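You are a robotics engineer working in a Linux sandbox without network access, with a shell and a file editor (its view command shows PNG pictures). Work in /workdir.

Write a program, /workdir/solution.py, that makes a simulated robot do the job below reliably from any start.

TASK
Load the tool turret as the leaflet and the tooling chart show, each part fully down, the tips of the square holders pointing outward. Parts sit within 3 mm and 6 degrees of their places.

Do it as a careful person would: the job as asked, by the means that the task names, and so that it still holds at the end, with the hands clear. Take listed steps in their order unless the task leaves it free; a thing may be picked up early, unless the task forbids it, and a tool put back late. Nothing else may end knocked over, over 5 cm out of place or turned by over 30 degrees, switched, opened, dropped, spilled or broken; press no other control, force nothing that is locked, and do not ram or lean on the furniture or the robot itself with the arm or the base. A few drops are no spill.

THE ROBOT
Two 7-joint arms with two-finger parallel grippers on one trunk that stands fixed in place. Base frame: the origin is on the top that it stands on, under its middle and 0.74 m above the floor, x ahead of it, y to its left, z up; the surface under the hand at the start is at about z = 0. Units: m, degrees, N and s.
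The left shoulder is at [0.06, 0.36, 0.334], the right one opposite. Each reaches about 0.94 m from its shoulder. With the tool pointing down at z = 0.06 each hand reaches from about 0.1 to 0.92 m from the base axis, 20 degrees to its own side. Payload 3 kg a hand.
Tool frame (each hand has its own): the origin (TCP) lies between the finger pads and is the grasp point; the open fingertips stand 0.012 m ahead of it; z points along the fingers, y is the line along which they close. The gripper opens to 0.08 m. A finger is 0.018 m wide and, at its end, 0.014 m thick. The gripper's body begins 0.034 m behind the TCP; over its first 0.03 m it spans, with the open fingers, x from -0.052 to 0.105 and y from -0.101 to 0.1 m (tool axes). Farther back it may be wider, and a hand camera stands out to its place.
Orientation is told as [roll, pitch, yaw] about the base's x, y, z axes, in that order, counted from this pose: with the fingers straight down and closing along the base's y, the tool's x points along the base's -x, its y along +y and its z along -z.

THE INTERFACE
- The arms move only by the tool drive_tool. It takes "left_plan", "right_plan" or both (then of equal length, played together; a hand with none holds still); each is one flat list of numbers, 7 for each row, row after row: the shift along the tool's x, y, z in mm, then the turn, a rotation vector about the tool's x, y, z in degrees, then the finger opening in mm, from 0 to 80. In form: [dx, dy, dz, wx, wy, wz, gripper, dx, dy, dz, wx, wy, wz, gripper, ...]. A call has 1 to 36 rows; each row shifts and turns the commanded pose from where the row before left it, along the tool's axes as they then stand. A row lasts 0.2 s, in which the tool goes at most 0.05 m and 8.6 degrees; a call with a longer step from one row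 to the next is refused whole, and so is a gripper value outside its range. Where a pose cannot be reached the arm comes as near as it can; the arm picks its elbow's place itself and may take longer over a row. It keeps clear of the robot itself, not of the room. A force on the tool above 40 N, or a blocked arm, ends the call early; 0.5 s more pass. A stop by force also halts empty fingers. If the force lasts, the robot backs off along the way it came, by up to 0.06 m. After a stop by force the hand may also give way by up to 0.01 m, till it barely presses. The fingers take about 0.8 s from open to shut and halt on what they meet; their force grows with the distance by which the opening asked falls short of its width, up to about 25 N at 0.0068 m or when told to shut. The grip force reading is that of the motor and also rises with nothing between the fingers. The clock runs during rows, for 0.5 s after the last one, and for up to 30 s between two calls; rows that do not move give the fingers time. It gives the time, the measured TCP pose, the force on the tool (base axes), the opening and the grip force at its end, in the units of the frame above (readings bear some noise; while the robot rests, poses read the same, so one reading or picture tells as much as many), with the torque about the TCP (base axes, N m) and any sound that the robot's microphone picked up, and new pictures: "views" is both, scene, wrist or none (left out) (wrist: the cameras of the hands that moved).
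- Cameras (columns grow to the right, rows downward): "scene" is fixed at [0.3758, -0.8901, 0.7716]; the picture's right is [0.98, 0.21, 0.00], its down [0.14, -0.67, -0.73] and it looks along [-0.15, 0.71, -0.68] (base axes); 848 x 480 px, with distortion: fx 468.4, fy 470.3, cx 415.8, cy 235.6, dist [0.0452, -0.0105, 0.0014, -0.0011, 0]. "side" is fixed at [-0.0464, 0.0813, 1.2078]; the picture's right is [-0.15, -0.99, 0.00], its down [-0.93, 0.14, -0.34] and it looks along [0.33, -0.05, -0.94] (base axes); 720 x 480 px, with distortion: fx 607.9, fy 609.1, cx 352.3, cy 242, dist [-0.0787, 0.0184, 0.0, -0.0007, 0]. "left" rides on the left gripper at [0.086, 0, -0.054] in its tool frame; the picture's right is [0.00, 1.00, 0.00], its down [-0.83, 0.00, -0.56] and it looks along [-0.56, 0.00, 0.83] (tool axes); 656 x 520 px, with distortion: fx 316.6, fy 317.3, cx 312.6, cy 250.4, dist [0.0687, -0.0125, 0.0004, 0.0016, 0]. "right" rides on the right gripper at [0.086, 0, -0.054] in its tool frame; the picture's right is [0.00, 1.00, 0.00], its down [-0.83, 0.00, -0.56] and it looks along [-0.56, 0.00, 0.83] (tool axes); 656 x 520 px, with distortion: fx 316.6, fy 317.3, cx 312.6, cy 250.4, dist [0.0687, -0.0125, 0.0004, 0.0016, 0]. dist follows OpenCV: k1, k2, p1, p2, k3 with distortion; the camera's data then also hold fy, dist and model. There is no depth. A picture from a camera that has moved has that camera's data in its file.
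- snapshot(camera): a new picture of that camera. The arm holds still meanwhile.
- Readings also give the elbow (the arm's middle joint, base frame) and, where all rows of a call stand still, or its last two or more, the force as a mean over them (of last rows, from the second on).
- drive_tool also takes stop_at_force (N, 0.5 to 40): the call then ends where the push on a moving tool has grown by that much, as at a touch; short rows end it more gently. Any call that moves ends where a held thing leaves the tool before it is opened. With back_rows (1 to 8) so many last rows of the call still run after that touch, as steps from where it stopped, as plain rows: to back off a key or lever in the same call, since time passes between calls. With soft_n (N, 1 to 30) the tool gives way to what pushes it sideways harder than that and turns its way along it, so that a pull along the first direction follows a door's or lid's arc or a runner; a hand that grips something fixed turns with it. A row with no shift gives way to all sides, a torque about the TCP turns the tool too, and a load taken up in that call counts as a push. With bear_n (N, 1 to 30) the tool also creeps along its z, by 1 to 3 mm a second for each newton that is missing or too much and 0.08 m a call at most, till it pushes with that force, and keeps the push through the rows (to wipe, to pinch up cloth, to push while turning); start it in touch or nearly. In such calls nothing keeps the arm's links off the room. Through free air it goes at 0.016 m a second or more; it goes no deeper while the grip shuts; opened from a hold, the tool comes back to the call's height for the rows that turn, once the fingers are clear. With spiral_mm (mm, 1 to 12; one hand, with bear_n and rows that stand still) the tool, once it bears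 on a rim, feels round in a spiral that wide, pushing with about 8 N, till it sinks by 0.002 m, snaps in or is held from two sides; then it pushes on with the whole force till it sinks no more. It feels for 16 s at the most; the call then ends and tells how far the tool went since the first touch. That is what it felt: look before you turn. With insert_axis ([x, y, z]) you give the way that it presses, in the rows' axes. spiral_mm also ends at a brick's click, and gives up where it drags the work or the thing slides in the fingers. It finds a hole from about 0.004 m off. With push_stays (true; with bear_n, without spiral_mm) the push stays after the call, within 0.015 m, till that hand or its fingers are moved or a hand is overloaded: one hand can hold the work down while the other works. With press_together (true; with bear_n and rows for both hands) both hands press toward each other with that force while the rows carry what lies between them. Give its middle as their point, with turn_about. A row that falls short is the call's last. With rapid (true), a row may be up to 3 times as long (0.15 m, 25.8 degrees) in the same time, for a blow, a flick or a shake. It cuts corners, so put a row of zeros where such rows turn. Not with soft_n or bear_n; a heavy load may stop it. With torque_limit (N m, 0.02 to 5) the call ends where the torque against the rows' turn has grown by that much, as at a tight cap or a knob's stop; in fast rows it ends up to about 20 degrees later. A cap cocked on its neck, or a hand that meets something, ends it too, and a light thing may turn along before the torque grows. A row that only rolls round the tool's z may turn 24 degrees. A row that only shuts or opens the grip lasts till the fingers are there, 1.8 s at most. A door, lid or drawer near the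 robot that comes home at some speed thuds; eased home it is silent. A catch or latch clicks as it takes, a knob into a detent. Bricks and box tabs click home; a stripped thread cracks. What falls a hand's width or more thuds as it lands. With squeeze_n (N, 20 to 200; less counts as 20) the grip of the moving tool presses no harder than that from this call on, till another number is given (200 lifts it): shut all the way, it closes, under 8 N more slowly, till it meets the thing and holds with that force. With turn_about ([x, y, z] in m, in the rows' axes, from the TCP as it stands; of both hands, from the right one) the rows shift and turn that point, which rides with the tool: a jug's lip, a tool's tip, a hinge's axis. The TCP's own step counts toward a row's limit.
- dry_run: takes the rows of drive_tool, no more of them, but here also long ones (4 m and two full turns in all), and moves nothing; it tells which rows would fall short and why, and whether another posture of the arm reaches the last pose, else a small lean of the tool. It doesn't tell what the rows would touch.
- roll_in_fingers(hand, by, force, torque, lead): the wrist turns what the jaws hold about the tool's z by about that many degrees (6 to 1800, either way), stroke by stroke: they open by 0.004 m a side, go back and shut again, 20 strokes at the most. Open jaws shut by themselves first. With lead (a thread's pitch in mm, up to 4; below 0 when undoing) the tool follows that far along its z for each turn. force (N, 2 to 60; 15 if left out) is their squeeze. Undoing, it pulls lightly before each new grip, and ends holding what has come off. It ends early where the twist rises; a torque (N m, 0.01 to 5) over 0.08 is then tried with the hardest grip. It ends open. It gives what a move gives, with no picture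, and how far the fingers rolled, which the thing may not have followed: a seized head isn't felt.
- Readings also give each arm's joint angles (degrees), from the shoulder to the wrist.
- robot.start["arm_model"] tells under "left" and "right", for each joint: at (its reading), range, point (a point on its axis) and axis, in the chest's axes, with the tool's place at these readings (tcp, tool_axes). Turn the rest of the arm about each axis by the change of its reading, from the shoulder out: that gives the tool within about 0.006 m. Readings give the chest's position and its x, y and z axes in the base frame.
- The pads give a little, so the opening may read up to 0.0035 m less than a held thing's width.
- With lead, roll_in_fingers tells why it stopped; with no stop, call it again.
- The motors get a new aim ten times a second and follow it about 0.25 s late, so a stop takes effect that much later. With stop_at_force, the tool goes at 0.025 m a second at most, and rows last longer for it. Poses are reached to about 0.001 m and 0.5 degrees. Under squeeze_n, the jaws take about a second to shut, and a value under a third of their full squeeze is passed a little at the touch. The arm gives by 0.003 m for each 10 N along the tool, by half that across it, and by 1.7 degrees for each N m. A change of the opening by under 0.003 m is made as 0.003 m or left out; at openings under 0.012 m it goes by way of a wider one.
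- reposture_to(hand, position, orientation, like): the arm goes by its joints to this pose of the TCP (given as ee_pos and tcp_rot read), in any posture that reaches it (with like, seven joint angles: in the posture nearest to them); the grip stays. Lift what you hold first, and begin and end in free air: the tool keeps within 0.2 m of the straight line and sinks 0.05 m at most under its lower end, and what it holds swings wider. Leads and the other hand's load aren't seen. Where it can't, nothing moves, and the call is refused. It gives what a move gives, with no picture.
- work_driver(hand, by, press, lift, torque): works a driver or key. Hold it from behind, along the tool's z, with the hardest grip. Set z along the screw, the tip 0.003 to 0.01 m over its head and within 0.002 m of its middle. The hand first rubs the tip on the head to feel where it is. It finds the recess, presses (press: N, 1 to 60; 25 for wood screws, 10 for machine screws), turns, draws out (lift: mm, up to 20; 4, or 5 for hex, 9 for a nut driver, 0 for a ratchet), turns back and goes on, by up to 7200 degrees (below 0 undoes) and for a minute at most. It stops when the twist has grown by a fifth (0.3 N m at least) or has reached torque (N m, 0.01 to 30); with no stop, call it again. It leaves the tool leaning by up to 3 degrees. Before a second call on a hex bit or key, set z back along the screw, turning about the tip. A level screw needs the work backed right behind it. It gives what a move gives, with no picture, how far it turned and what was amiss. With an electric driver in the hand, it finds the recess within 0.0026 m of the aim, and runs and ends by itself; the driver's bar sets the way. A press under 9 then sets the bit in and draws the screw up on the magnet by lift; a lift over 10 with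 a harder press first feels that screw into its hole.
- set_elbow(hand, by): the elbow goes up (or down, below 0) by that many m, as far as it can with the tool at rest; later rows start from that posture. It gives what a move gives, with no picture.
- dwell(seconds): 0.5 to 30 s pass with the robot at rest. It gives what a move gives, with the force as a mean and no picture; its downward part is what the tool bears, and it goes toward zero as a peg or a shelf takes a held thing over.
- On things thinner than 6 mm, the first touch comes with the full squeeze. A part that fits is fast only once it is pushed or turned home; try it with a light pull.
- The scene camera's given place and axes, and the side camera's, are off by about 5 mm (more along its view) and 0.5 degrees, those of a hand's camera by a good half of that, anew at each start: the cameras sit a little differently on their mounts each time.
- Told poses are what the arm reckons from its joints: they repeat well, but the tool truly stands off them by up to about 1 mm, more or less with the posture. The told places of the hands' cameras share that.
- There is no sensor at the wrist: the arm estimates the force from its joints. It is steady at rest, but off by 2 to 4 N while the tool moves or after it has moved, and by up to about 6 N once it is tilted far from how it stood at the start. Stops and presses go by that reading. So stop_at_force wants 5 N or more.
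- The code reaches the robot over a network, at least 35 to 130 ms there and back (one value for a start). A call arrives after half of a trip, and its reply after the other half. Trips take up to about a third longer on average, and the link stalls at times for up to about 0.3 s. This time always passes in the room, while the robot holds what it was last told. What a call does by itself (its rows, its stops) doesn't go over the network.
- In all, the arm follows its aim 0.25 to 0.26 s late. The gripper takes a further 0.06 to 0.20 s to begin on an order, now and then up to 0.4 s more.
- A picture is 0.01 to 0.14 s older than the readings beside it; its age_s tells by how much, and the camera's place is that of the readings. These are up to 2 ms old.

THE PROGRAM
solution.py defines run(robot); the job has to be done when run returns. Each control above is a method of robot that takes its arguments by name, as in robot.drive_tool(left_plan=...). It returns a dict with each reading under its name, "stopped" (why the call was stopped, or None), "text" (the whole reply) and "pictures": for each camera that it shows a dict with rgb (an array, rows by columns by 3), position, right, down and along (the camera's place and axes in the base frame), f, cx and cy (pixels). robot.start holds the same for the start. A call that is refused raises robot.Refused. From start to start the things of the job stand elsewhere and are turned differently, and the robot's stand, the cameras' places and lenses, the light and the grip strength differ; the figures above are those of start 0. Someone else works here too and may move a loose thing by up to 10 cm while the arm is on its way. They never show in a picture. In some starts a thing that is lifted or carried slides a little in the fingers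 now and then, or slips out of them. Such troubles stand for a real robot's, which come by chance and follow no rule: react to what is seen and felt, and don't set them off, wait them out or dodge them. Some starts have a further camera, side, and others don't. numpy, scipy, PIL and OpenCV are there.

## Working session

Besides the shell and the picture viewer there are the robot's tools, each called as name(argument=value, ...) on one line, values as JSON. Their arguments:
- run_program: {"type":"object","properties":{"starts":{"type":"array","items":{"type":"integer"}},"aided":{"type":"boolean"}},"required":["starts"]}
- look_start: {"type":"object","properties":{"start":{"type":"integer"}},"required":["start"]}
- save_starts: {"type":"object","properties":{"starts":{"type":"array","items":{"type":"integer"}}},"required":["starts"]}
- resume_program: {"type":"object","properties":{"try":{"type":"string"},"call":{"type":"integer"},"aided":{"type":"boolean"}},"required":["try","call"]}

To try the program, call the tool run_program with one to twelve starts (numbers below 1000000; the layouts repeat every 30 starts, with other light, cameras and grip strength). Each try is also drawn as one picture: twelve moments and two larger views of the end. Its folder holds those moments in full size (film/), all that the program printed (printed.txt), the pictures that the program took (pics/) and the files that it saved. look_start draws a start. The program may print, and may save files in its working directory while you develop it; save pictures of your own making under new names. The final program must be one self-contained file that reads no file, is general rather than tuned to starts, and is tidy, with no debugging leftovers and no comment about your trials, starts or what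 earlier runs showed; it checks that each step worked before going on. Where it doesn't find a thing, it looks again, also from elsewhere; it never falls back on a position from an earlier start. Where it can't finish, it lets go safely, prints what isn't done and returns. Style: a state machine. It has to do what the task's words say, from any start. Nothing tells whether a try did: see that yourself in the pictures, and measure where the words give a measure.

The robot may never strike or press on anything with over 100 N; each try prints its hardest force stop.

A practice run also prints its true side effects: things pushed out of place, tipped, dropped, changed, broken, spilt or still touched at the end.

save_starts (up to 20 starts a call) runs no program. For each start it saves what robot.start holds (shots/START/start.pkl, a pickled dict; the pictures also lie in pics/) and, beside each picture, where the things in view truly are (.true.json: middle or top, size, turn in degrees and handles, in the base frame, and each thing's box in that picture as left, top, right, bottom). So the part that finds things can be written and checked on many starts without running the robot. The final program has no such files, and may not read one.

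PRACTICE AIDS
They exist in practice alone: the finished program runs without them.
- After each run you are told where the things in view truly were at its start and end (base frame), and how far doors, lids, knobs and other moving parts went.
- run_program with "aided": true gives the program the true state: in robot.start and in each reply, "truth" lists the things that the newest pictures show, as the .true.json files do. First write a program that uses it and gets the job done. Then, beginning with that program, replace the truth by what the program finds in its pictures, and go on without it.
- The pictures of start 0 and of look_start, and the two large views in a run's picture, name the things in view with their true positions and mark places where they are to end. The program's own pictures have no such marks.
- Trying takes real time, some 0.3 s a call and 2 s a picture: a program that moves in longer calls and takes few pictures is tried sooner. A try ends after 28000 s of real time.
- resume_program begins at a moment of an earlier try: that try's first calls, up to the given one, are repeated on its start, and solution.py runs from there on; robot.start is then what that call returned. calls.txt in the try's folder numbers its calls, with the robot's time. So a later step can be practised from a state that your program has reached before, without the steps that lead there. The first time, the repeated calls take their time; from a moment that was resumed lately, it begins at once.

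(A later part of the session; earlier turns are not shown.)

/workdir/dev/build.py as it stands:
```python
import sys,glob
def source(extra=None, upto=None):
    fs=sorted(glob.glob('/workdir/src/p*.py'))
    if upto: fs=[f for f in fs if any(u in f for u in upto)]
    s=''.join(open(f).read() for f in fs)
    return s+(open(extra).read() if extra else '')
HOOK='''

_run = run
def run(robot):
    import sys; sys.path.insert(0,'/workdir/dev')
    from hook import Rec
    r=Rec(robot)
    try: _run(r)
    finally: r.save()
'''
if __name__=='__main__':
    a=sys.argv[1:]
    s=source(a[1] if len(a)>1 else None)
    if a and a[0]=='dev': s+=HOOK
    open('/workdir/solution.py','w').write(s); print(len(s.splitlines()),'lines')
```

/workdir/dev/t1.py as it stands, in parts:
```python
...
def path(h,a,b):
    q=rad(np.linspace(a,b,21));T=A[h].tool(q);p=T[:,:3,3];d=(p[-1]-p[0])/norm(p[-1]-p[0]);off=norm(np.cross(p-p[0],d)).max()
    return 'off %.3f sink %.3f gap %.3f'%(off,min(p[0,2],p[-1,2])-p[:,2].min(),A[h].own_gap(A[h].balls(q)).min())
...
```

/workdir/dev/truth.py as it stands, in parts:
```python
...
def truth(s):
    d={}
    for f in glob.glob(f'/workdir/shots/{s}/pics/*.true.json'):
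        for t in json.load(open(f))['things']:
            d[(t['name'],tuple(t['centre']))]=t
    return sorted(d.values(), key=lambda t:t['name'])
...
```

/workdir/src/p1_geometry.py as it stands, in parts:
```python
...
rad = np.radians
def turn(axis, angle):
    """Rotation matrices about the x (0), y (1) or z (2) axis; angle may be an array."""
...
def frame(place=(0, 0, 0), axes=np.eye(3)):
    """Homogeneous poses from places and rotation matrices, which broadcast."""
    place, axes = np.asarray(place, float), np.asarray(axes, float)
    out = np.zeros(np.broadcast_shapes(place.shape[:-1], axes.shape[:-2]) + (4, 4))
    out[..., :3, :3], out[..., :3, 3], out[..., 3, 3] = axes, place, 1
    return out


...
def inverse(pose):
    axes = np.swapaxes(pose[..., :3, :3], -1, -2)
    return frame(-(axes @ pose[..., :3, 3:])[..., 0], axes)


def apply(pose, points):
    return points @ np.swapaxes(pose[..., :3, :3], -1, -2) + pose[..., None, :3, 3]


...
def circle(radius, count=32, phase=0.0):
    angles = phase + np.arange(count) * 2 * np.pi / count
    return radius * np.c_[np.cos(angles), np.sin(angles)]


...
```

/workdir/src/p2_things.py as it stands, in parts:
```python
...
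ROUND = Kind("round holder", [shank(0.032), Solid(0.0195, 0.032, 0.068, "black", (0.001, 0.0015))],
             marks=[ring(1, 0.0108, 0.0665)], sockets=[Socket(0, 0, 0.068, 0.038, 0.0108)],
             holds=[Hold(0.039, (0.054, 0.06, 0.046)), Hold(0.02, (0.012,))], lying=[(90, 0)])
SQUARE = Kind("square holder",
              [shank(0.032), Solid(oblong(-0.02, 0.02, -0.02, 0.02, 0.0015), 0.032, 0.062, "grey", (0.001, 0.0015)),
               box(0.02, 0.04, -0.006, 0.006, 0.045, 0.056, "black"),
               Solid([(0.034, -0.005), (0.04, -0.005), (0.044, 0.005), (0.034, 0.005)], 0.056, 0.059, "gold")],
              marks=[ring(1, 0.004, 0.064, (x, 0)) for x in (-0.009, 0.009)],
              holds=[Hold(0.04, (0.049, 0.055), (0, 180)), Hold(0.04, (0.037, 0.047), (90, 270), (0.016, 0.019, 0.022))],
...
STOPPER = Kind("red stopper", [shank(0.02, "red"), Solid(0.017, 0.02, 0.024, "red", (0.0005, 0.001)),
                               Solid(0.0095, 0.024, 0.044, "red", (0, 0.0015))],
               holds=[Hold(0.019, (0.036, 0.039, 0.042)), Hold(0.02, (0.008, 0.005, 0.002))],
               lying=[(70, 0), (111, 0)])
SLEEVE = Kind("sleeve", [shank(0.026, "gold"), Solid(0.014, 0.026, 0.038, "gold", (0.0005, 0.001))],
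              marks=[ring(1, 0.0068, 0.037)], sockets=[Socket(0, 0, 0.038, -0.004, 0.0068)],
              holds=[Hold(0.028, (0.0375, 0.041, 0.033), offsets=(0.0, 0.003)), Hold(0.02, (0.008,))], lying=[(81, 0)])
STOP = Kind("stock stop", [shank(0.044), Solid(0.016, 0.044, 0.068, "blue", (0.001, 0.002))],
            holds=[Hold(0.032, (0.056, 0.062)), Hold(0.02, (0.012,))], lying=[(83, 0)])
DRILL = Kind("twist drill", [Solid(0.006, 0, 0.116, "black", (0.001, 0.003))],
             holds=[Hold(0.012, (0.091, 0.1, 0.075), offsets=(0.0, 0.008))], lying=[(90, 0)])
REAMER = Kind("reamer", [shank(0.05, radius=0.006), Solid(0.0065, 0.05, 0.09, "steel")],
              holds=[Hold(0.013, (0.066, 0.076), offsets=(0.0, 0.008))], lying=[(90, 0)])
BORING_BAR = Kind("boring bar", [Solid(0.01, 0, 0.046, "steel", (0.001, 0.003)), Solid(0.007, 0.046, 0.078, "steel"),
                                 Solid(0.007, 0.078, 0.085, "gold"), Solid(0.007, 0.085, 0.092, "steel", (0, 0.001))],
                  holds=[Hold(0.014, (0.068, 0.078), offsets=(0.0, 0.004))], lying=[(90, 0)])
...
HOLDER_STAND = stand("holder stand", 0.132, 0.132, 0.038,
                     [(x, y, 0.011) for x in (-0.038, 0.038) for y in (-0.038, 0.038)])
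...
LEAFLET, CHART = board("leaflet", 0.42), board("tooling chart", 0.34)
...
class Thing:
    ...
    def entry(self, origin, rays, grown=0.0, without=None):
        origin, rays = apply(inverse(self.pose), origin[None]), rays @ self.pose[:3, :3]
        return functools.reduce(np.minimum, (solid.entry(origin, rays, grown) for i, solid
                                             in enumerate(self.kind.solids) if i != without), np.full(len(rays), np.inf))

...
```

View /workdir/view/a.png

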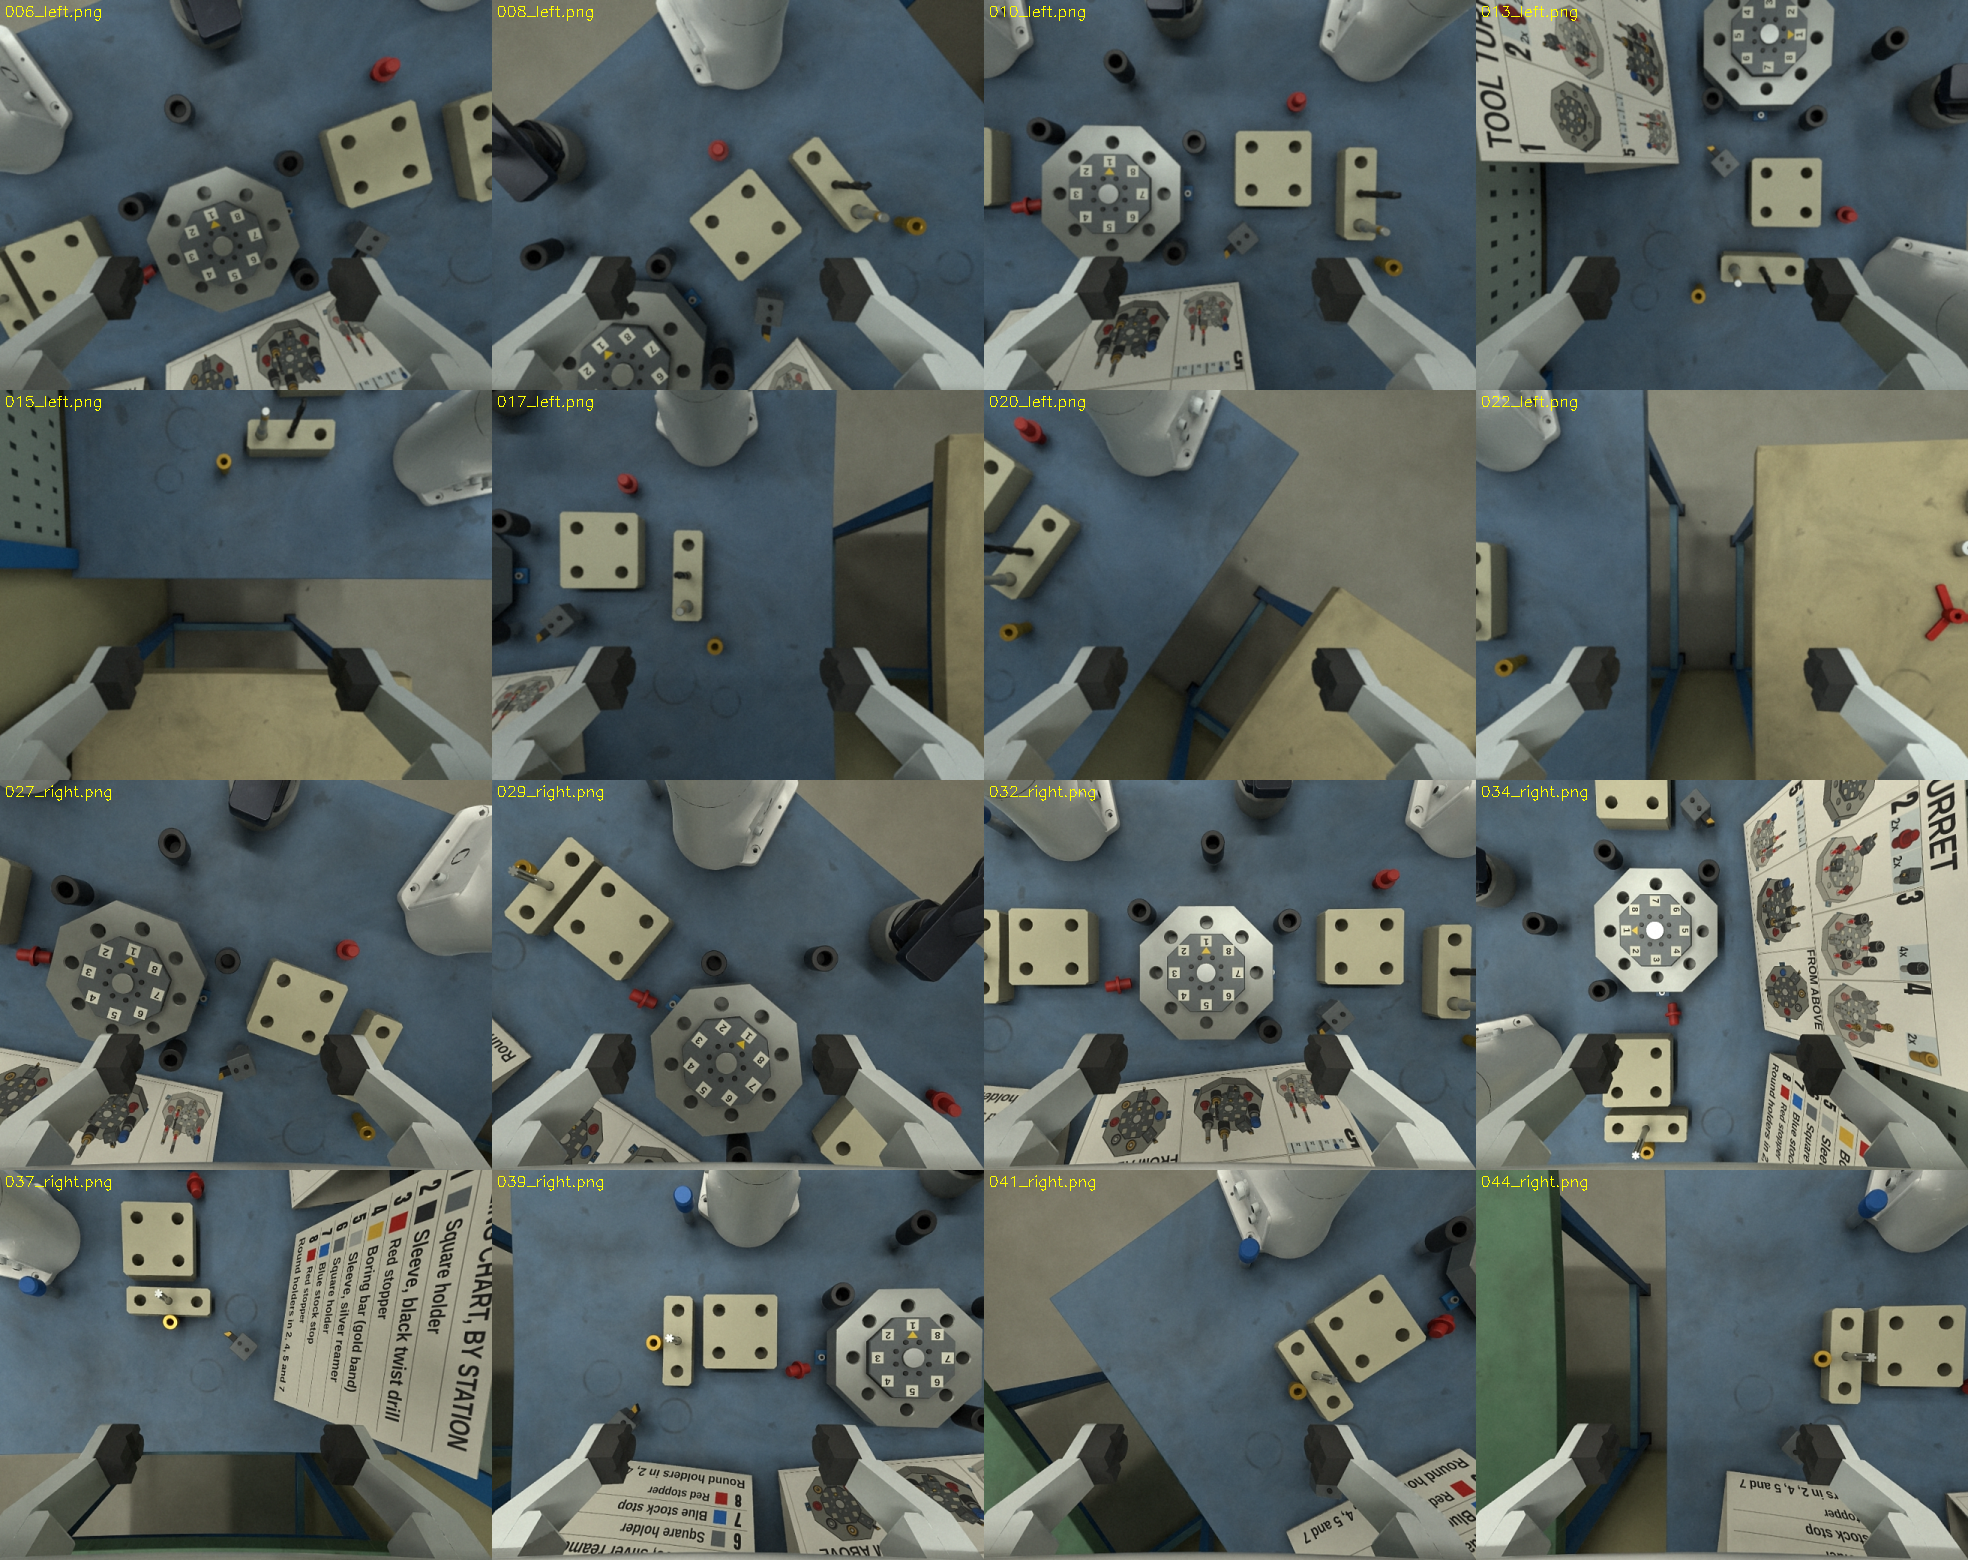

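```bash
cd /workdir; cat > dev/data.py <<'E'
"""Load recorded runs as lists of (hand, picture, readings)."""
import pickle,glob,json,os,cv2,numpy as np
def load(run):
    run=run if run.startswith('/') else '/workdir/runs/'+run
    L=pickle.load(open(run+'/rec.pkl','rb'))
    files=[f for f in sorted(glob.glob(run+'/pics/*.png'),key=lambda f:int(os.path.basename(f).split('_')[0])) if not os.path.basename(f).startswith('000_')]
    out=[];last=L[0][2];truth={};k=0
    def note(r):
        for t in r.get('truth') or []: truth[(t['name'],tuple(np.round(t['centre'],2)))]=t
    note(last)
    for n,kw,r,t,dt in L[1:]:
        if isinstance(r,str): continue
        if n=='snapshot':
            h=kw['camera'];p=dict(r['pictures'][h]);p['rgb']=cv2.imread(files[k])[:,:,::-1].copy();k+=1
            out.append((h,p,last,r.get('truth')));note(r)
        else: last=r
    return L[0][2],out,list(truth.values())
SURV=[f'008_start{s}' for s in (3,4,7,13,15,22,23,25,27,28,1,8)]
E
cat > dev/c1.py <<'E'
import sys;sys.path.insert(0,'/workdir/dev')
from build import source
from data import *
exec(source(upto=['p0','p1','p2','p3']))
np.set_printoptions(precision=2,suppress=True,linewidth=190)
N={'round tool holder':(ROUND,1),'square tool holder':(SQUARE,1),'blanking stopper':(STOPPER,1),'reducing sleeve':(SLEEVE,1),'stock stop':(STOP,1),'holder stand':(HOLDER_STAND,0),'twist drill':(DRILL,0),'reamer':(REAMER,1),'boring bar':(BORING_BAR,0),'leaflet':(LEAFLET,0),'shank':(STOP,0)}
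rows=[]
for run in SURV:
    st,V,T=load(run)
    for h in('left','right'):
        P=[v[1] for v in V if v[0]==h]
        px=np.vstack([p['rgb'][:340:4,::4].reshape(-1,3) for p in P]).astype(float)
        tab=np.median(px[(px[:,2]>px[:,0]*1.2)&(px[:,2]>40)],0)
        S={'table':px[(px[:,2]>px[:,0]*1.2)&(px[:,2]>25)][::30]}
        for p in P:
            K=np.array([[p['f'],0,p['cx']],[0,p['fy'],p['cy']],[0,0,1]]);im=cv2.GaussianBlur(cv2.undistort(p['rgb'],K,np.array(p['dist'])),(0,0),0.8)[:340]
            uv=np.stack(np.meshgrid(np.arange(0,656,2),np.arange(0,340,2)),-1).reshape(-1,2);R=np.c_[p['right'],p['down'],p['along']];rays=np.c_[(uv-K[:2,2])/[p['f'],p['fy']],np.ones(len(uv))]@R.T
            for t in T:
              for nm in [t['name']]+(['shank'] if t['name']=='stock stop' else []):
                if nm not in N or t['tilt']>2: continue
                k,i=N[nm];c=np.array(t['centre']);yaw=rad(t['yaw'])
                if k is SQUARE: c=c-0.012*np.array([np.cos(yaw),np.sin(yaw),0])
                if k is LEAFLET: yaw+=np.pi/2
                pose=frame((c[0],c[1],t['foot_top_z'][0]),turn(2,yaw));o=apply(inverse(pose),np.array([p['position']]));r=rays@pose[:3,:3]
                e=k.solids[i].entry(o,r,-0.003 if k.size>0.03 else -0.0019);m=np.isfinite(e)
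                for j,s in enumerate(k.solids):
                    if j!=i and k not in(STOPPER,SLEEVE): m&=s.entry(o,r,0.002)>e-0.006
                q=uv[m][::1 if m.sum()<300 else 40];S[nm]=np.vstack([S.get(nm,np.zeros((0,3))),im[q[:,1],q[:,0]]])
        rows.append((run,h,tab,S))
        f=lambda a:np.log((a+4)/(tab+4))
        print(run[4:],h,tab,*[ (n[:5],np.round(np.median(f(S[n]),0)@np.array([[1/3,1/3,1/3],[1,0,-1],[-.5,1,-.5]]).T,2).tolist()) for n in('holder stand','leaflet','square tool holder','stock stop') if n in S and len(S[n])])
pickle.dump(rows,open('/workdir/dev/col.pkl','wb'))
W=np.full((900,1800,3),255,np.uint8)
C={'table':(255,200,120),'holder stand':(120,220,220),'leaflet':(255,120,255),'round tool holder':(0,0,0),'square tool holder':(0,170,0),'blanking stopper':(0,0,255),'reducing sleeve':(0,150,255),'stock stop':(255,0,0),'twist drill':(120,0,120),'reamer':(150,150,150),'shank':(90,130,160),'boring bar':(200,200,0)}
for n,c in C.items():
    F=np.vstack([np.log((S[n]+4)/(tab+4)) for _,_,tab,S in rows if n in S])@np.array([[1/3,1/3,1/3],[1,0,-1],[-.5,1,-.5]]).T
    print(n,len(F),*[np.percentile(F[:,i],[3,15,50,85,97]) for i in range(3)])
    for l,a,b in F[np.random.permutation(len(F))[:2500]]:
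        cv2.circle(W,(int(300+a*220),int(400-l*220)),1,c,-1);cv2.circle(W,(int(1200+a*220),int(300-b*500)),1,c,-1)
cv2.imwrite('/workdir/view/a.png',W)
E
python dev/c1.py
```

```text
start3 left [75. 87. 96.] ('holde', [0.54, 0.55, 0.05]) ('leafl', [0.54, 0.43, 0.0]) ('squar', [-0.22, 0.29, 0.0])
start3 right [ 83. 102. 112.] ('holde', [0.52, 0.52, 0.05]) ('leafl', [0.38, 0.43, 0.0]) ('squar', [0.06, 0.28, -0.01])
start4 left [ 71.  91. 108.] ('holde', [0.54, 0.54, 0.05]) ('leafl', [0.56, 0.43, -0.0]) ('squar', [0.08, 0.28, -0.01]) ('stock', [0.05, -0.69, 0.01])
start4 right [ 86.  98. 109.] ('holde', [0.44, 0.52, 0.05]) ('leafl', [0.55, 0.42, -0.0]) ('squar', [0.04, 0.28, -0.01]) ('stock', [-0.13, -0.75, 0.01])
start7 left [73. 89. 99.] ('holde', [0.48, 0.54, 0.05]) ('leafl', [0.25, 0.45, -0.02]) ('squar', [0.13, 0.27, -0.01]) ('stock', [-0.04, -0.64, 0.0])
start7 right [70. 84. 96.] ('holde', [0.47, 0.54, 0.05]) ('leafl', [0.54, 0.4, 0.01]) ('squar', [0.05, 0.27, -0.01]) ('stock', [-0.04, -0.69, 0.01])
start13 left [ 78.  99. 112.] ('holde', [0.54, 0.53, 0.05]) ('leafl', [0.54, 0.39, 0.02]) ('squar', [0.18, 0.28, -0.01])
start13 right [79. 91. 99.] ('holde', [0.6, 0.55, 0.05]) ('leafl', [0.52, 0.43, 0.01]) ('squar', [0.09, 0.3, -0.01]) ('stock', [-0.16, -0.87, 0.06])
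start15 left [ 80.  91. 100.] ('holde', [0.5, 0.54, 0.05]) ('leafl', [0.47, 0.44, 0.0]) ('squar', [0.01, 0.29, -0.01])
start15 right [ 80.  96. 108.] ('holde', [0.49, 0.54, 0.05]) ('leafl', [0.46, 0.46, 0.02]) ('squar', [-0.1, 0.3, -0.0]) ('stock', [-0.14, -0.89, 0.06])
start22 left [65. 82. 94.] ('holde', [0.55, 0.53, 0.05]) ('leafl', [0.55, 0.43, 0.01]) ('squar', [-0.09, 0.27, -0.0])
start22 right [ 74.  91. 101.] ('holde', [0.5, 0.53, 0.05]) ('leafl', [0.59, 0.4, 0.02]) ('squar', [-0.03, 0.27, -0.0]) ('stock', [-0.26, -0.83, 0.05])
start23 left [ 77.  94. 106.] ('holde', [0.54, 0.52, 0.05]) ('leafl', [0.38, 0.43, 0.01]) ('squar', [-0.01, 0.25, -0.0])
start23 right [ 71.  89. 103.] ('holde', [0.45, 0.54, 0.05]) ('leafl', [0.55, 0.42, 0.0]) ('squar', [-0.16, 0.26, -0.0]) ('stock', [-0.16, -0.85, 0.04])
start25 left [ 66.  85. 105.] ('holde', [0.58, 0.55, 0.05]) ('leafl', [0.47, 0.45, 0.01]) ('squar', [-0.18, 0.28, -0.0]) ('stock', [-0.16, -0.86, 0.06])
start25 right [ 73.  94. 114.] ('holde', [0.51, 0.54, 0.04]) ('leafl', [0.49, 0.44, 0.01]) ('squar', [-0.19, 0.29, 0.01]) ('stock', [-0.17, -0.85, 0.05])
start27 left [67. 84. 99.] ('holde', [0.52, 0.55, 0.05]) ('leafl', [0.51, 0.45, 0.01]) ('squar', [-0.06, 0.27, -0.0]) ('stock', [-0.1, -0.82, 0.04])
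start27 right [65. 81. 92.] ('holde', [0.46, 0.56, 0.06]) ('leafl', [0.6, 0.46, -0.01]) ('squar', [-0.11, 0.3, -0.0]) ('stock', [-0.07, -0.84, 0.03])
start28 left [78. 91. 98.] ('holde', [0.5, 0.52, 0.05]) ('leafl', [0.46, 0.4, -0.0]) ('squar', [-0.07, 0.28, -0.01])
start28 right [ 80.  93. 104.] ('holde', [0.6, 0.53, 0.05]) ('leafl', [-0.16, 0.52, 0.0]) ('squar', [-0.17, 0.27, -0.0]) ('stock', [-0.54, -0.9, 0.08])
start1 left [ 79.  94. 104.] ('holde', [0.58, 0.52, 0.04]) ('leafl', [0.51, 0.41, -0.01]) ('squar', [0.02, 0.29, -0.01]) ('stock', [-1.32, -0.82, 0.04])
start1 right [26. 57. 74.] ('holde', [1.14, 1.4, -0.17]) ('leafl', [1.17, 1.3, -0.21]) ('squar', [0.55, 1.16, -0.23]) ('stock', [0.56, 0.12, -0.21])
start8 left [68. 85. 97.] ('holde', [0.54, 0.53, 0.05]) ('leafl', [0.51, 0.44, 0.01]) ('squar', [-0.02, 0.27, 0.0])
start8 right [ 73.  90. 102.] ('holde', [0.49, 0.54, 0.05]) ('leafl', [0.6, 0.41, 0.01]) ('squar', [-0.04, 0.29, -0.01]) ('stock', [0.03, -0.79, 0.03])
table 43727 [-0.64 -0.2  -0.    0.12  0.21] [-0.07 -0.03  0.    0.04  0.07] [-0.02 -0.01 -0.    0.01  0.03]
holder stand 13545 [-3.16 -0.68  0.51  0.62  1.06] [0.26 0.49 0.53 0.56 1.39] [-0.18 -0.02  0.05  0.06  0.08]
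leaflet 11971 [-3.18 -0.59  0.52  0.72  0.82] [0.23 0.35 0.43 0.46 1.28] [-0.22 -0.03  0.    0.02  0.06]
round tool holder 61913 [-3.14 -2.3  -1.03 -0.36 -0.13] [-0.01  0.1   0.32  0.37  0.96] [-0.22 -0.04 -0.02  0.01  0.05]
square tool holder 27087 [-3.09 -0.71 -0.01  0.22  0.56] [0.09 0.2  0.28 0.31 1.16] [-0.23 -0.02 -0.01  0.    0.02]
blanking stopper 13378 [-3.04 -0.99 -0.41 -0.09  0.14] [0.33 1.05 1.35 1.69 2.03] [-0.71 -0.6  -0.47 -0.36 -0.04]
reducing sleeve 10714 [-3.12 -1.37 -0.18  0.4   0.67] [0.26 0.96 1.42 1.97 2.4 ] [-0.04  0.09  0.29  0.39  0.58]
stock stop 6290 [-3.18 -0.71 -0.15  0.13  0.31] [-1.09 -0.91 -0.75 -0.53  0.3 ] [-0.05 -0.01  0.03  0.07  0.11]
twist drill 5022 [-3.11 -1.27 -0.92 -0.11  0.49] [0.11 0.29 0.44 0.55 0.62] [-0.04 -0.01  0.03  0.06  0.09]
reamer 2178 [-0.77 -0.26  0.04  0.52  0.96] [0.25 0.34 0.42 0.52 1.34] [-0.2  -0.01  0.02  0.05  0.06]
shank 1212 [-3.13 -0.57 -0.39 -0.2  -0.06] [-0.01  0.04  0.1   0.15  0.32] [-0.04 -0.01  0.    0.01  0.02]
boring bar 3388 [-3.15 -0.25  0.05  0.43  0.54] [0.24 0.43 0.53 0.56 0.57] [-0.04  0.03  0.05  0.06  0.07]
```

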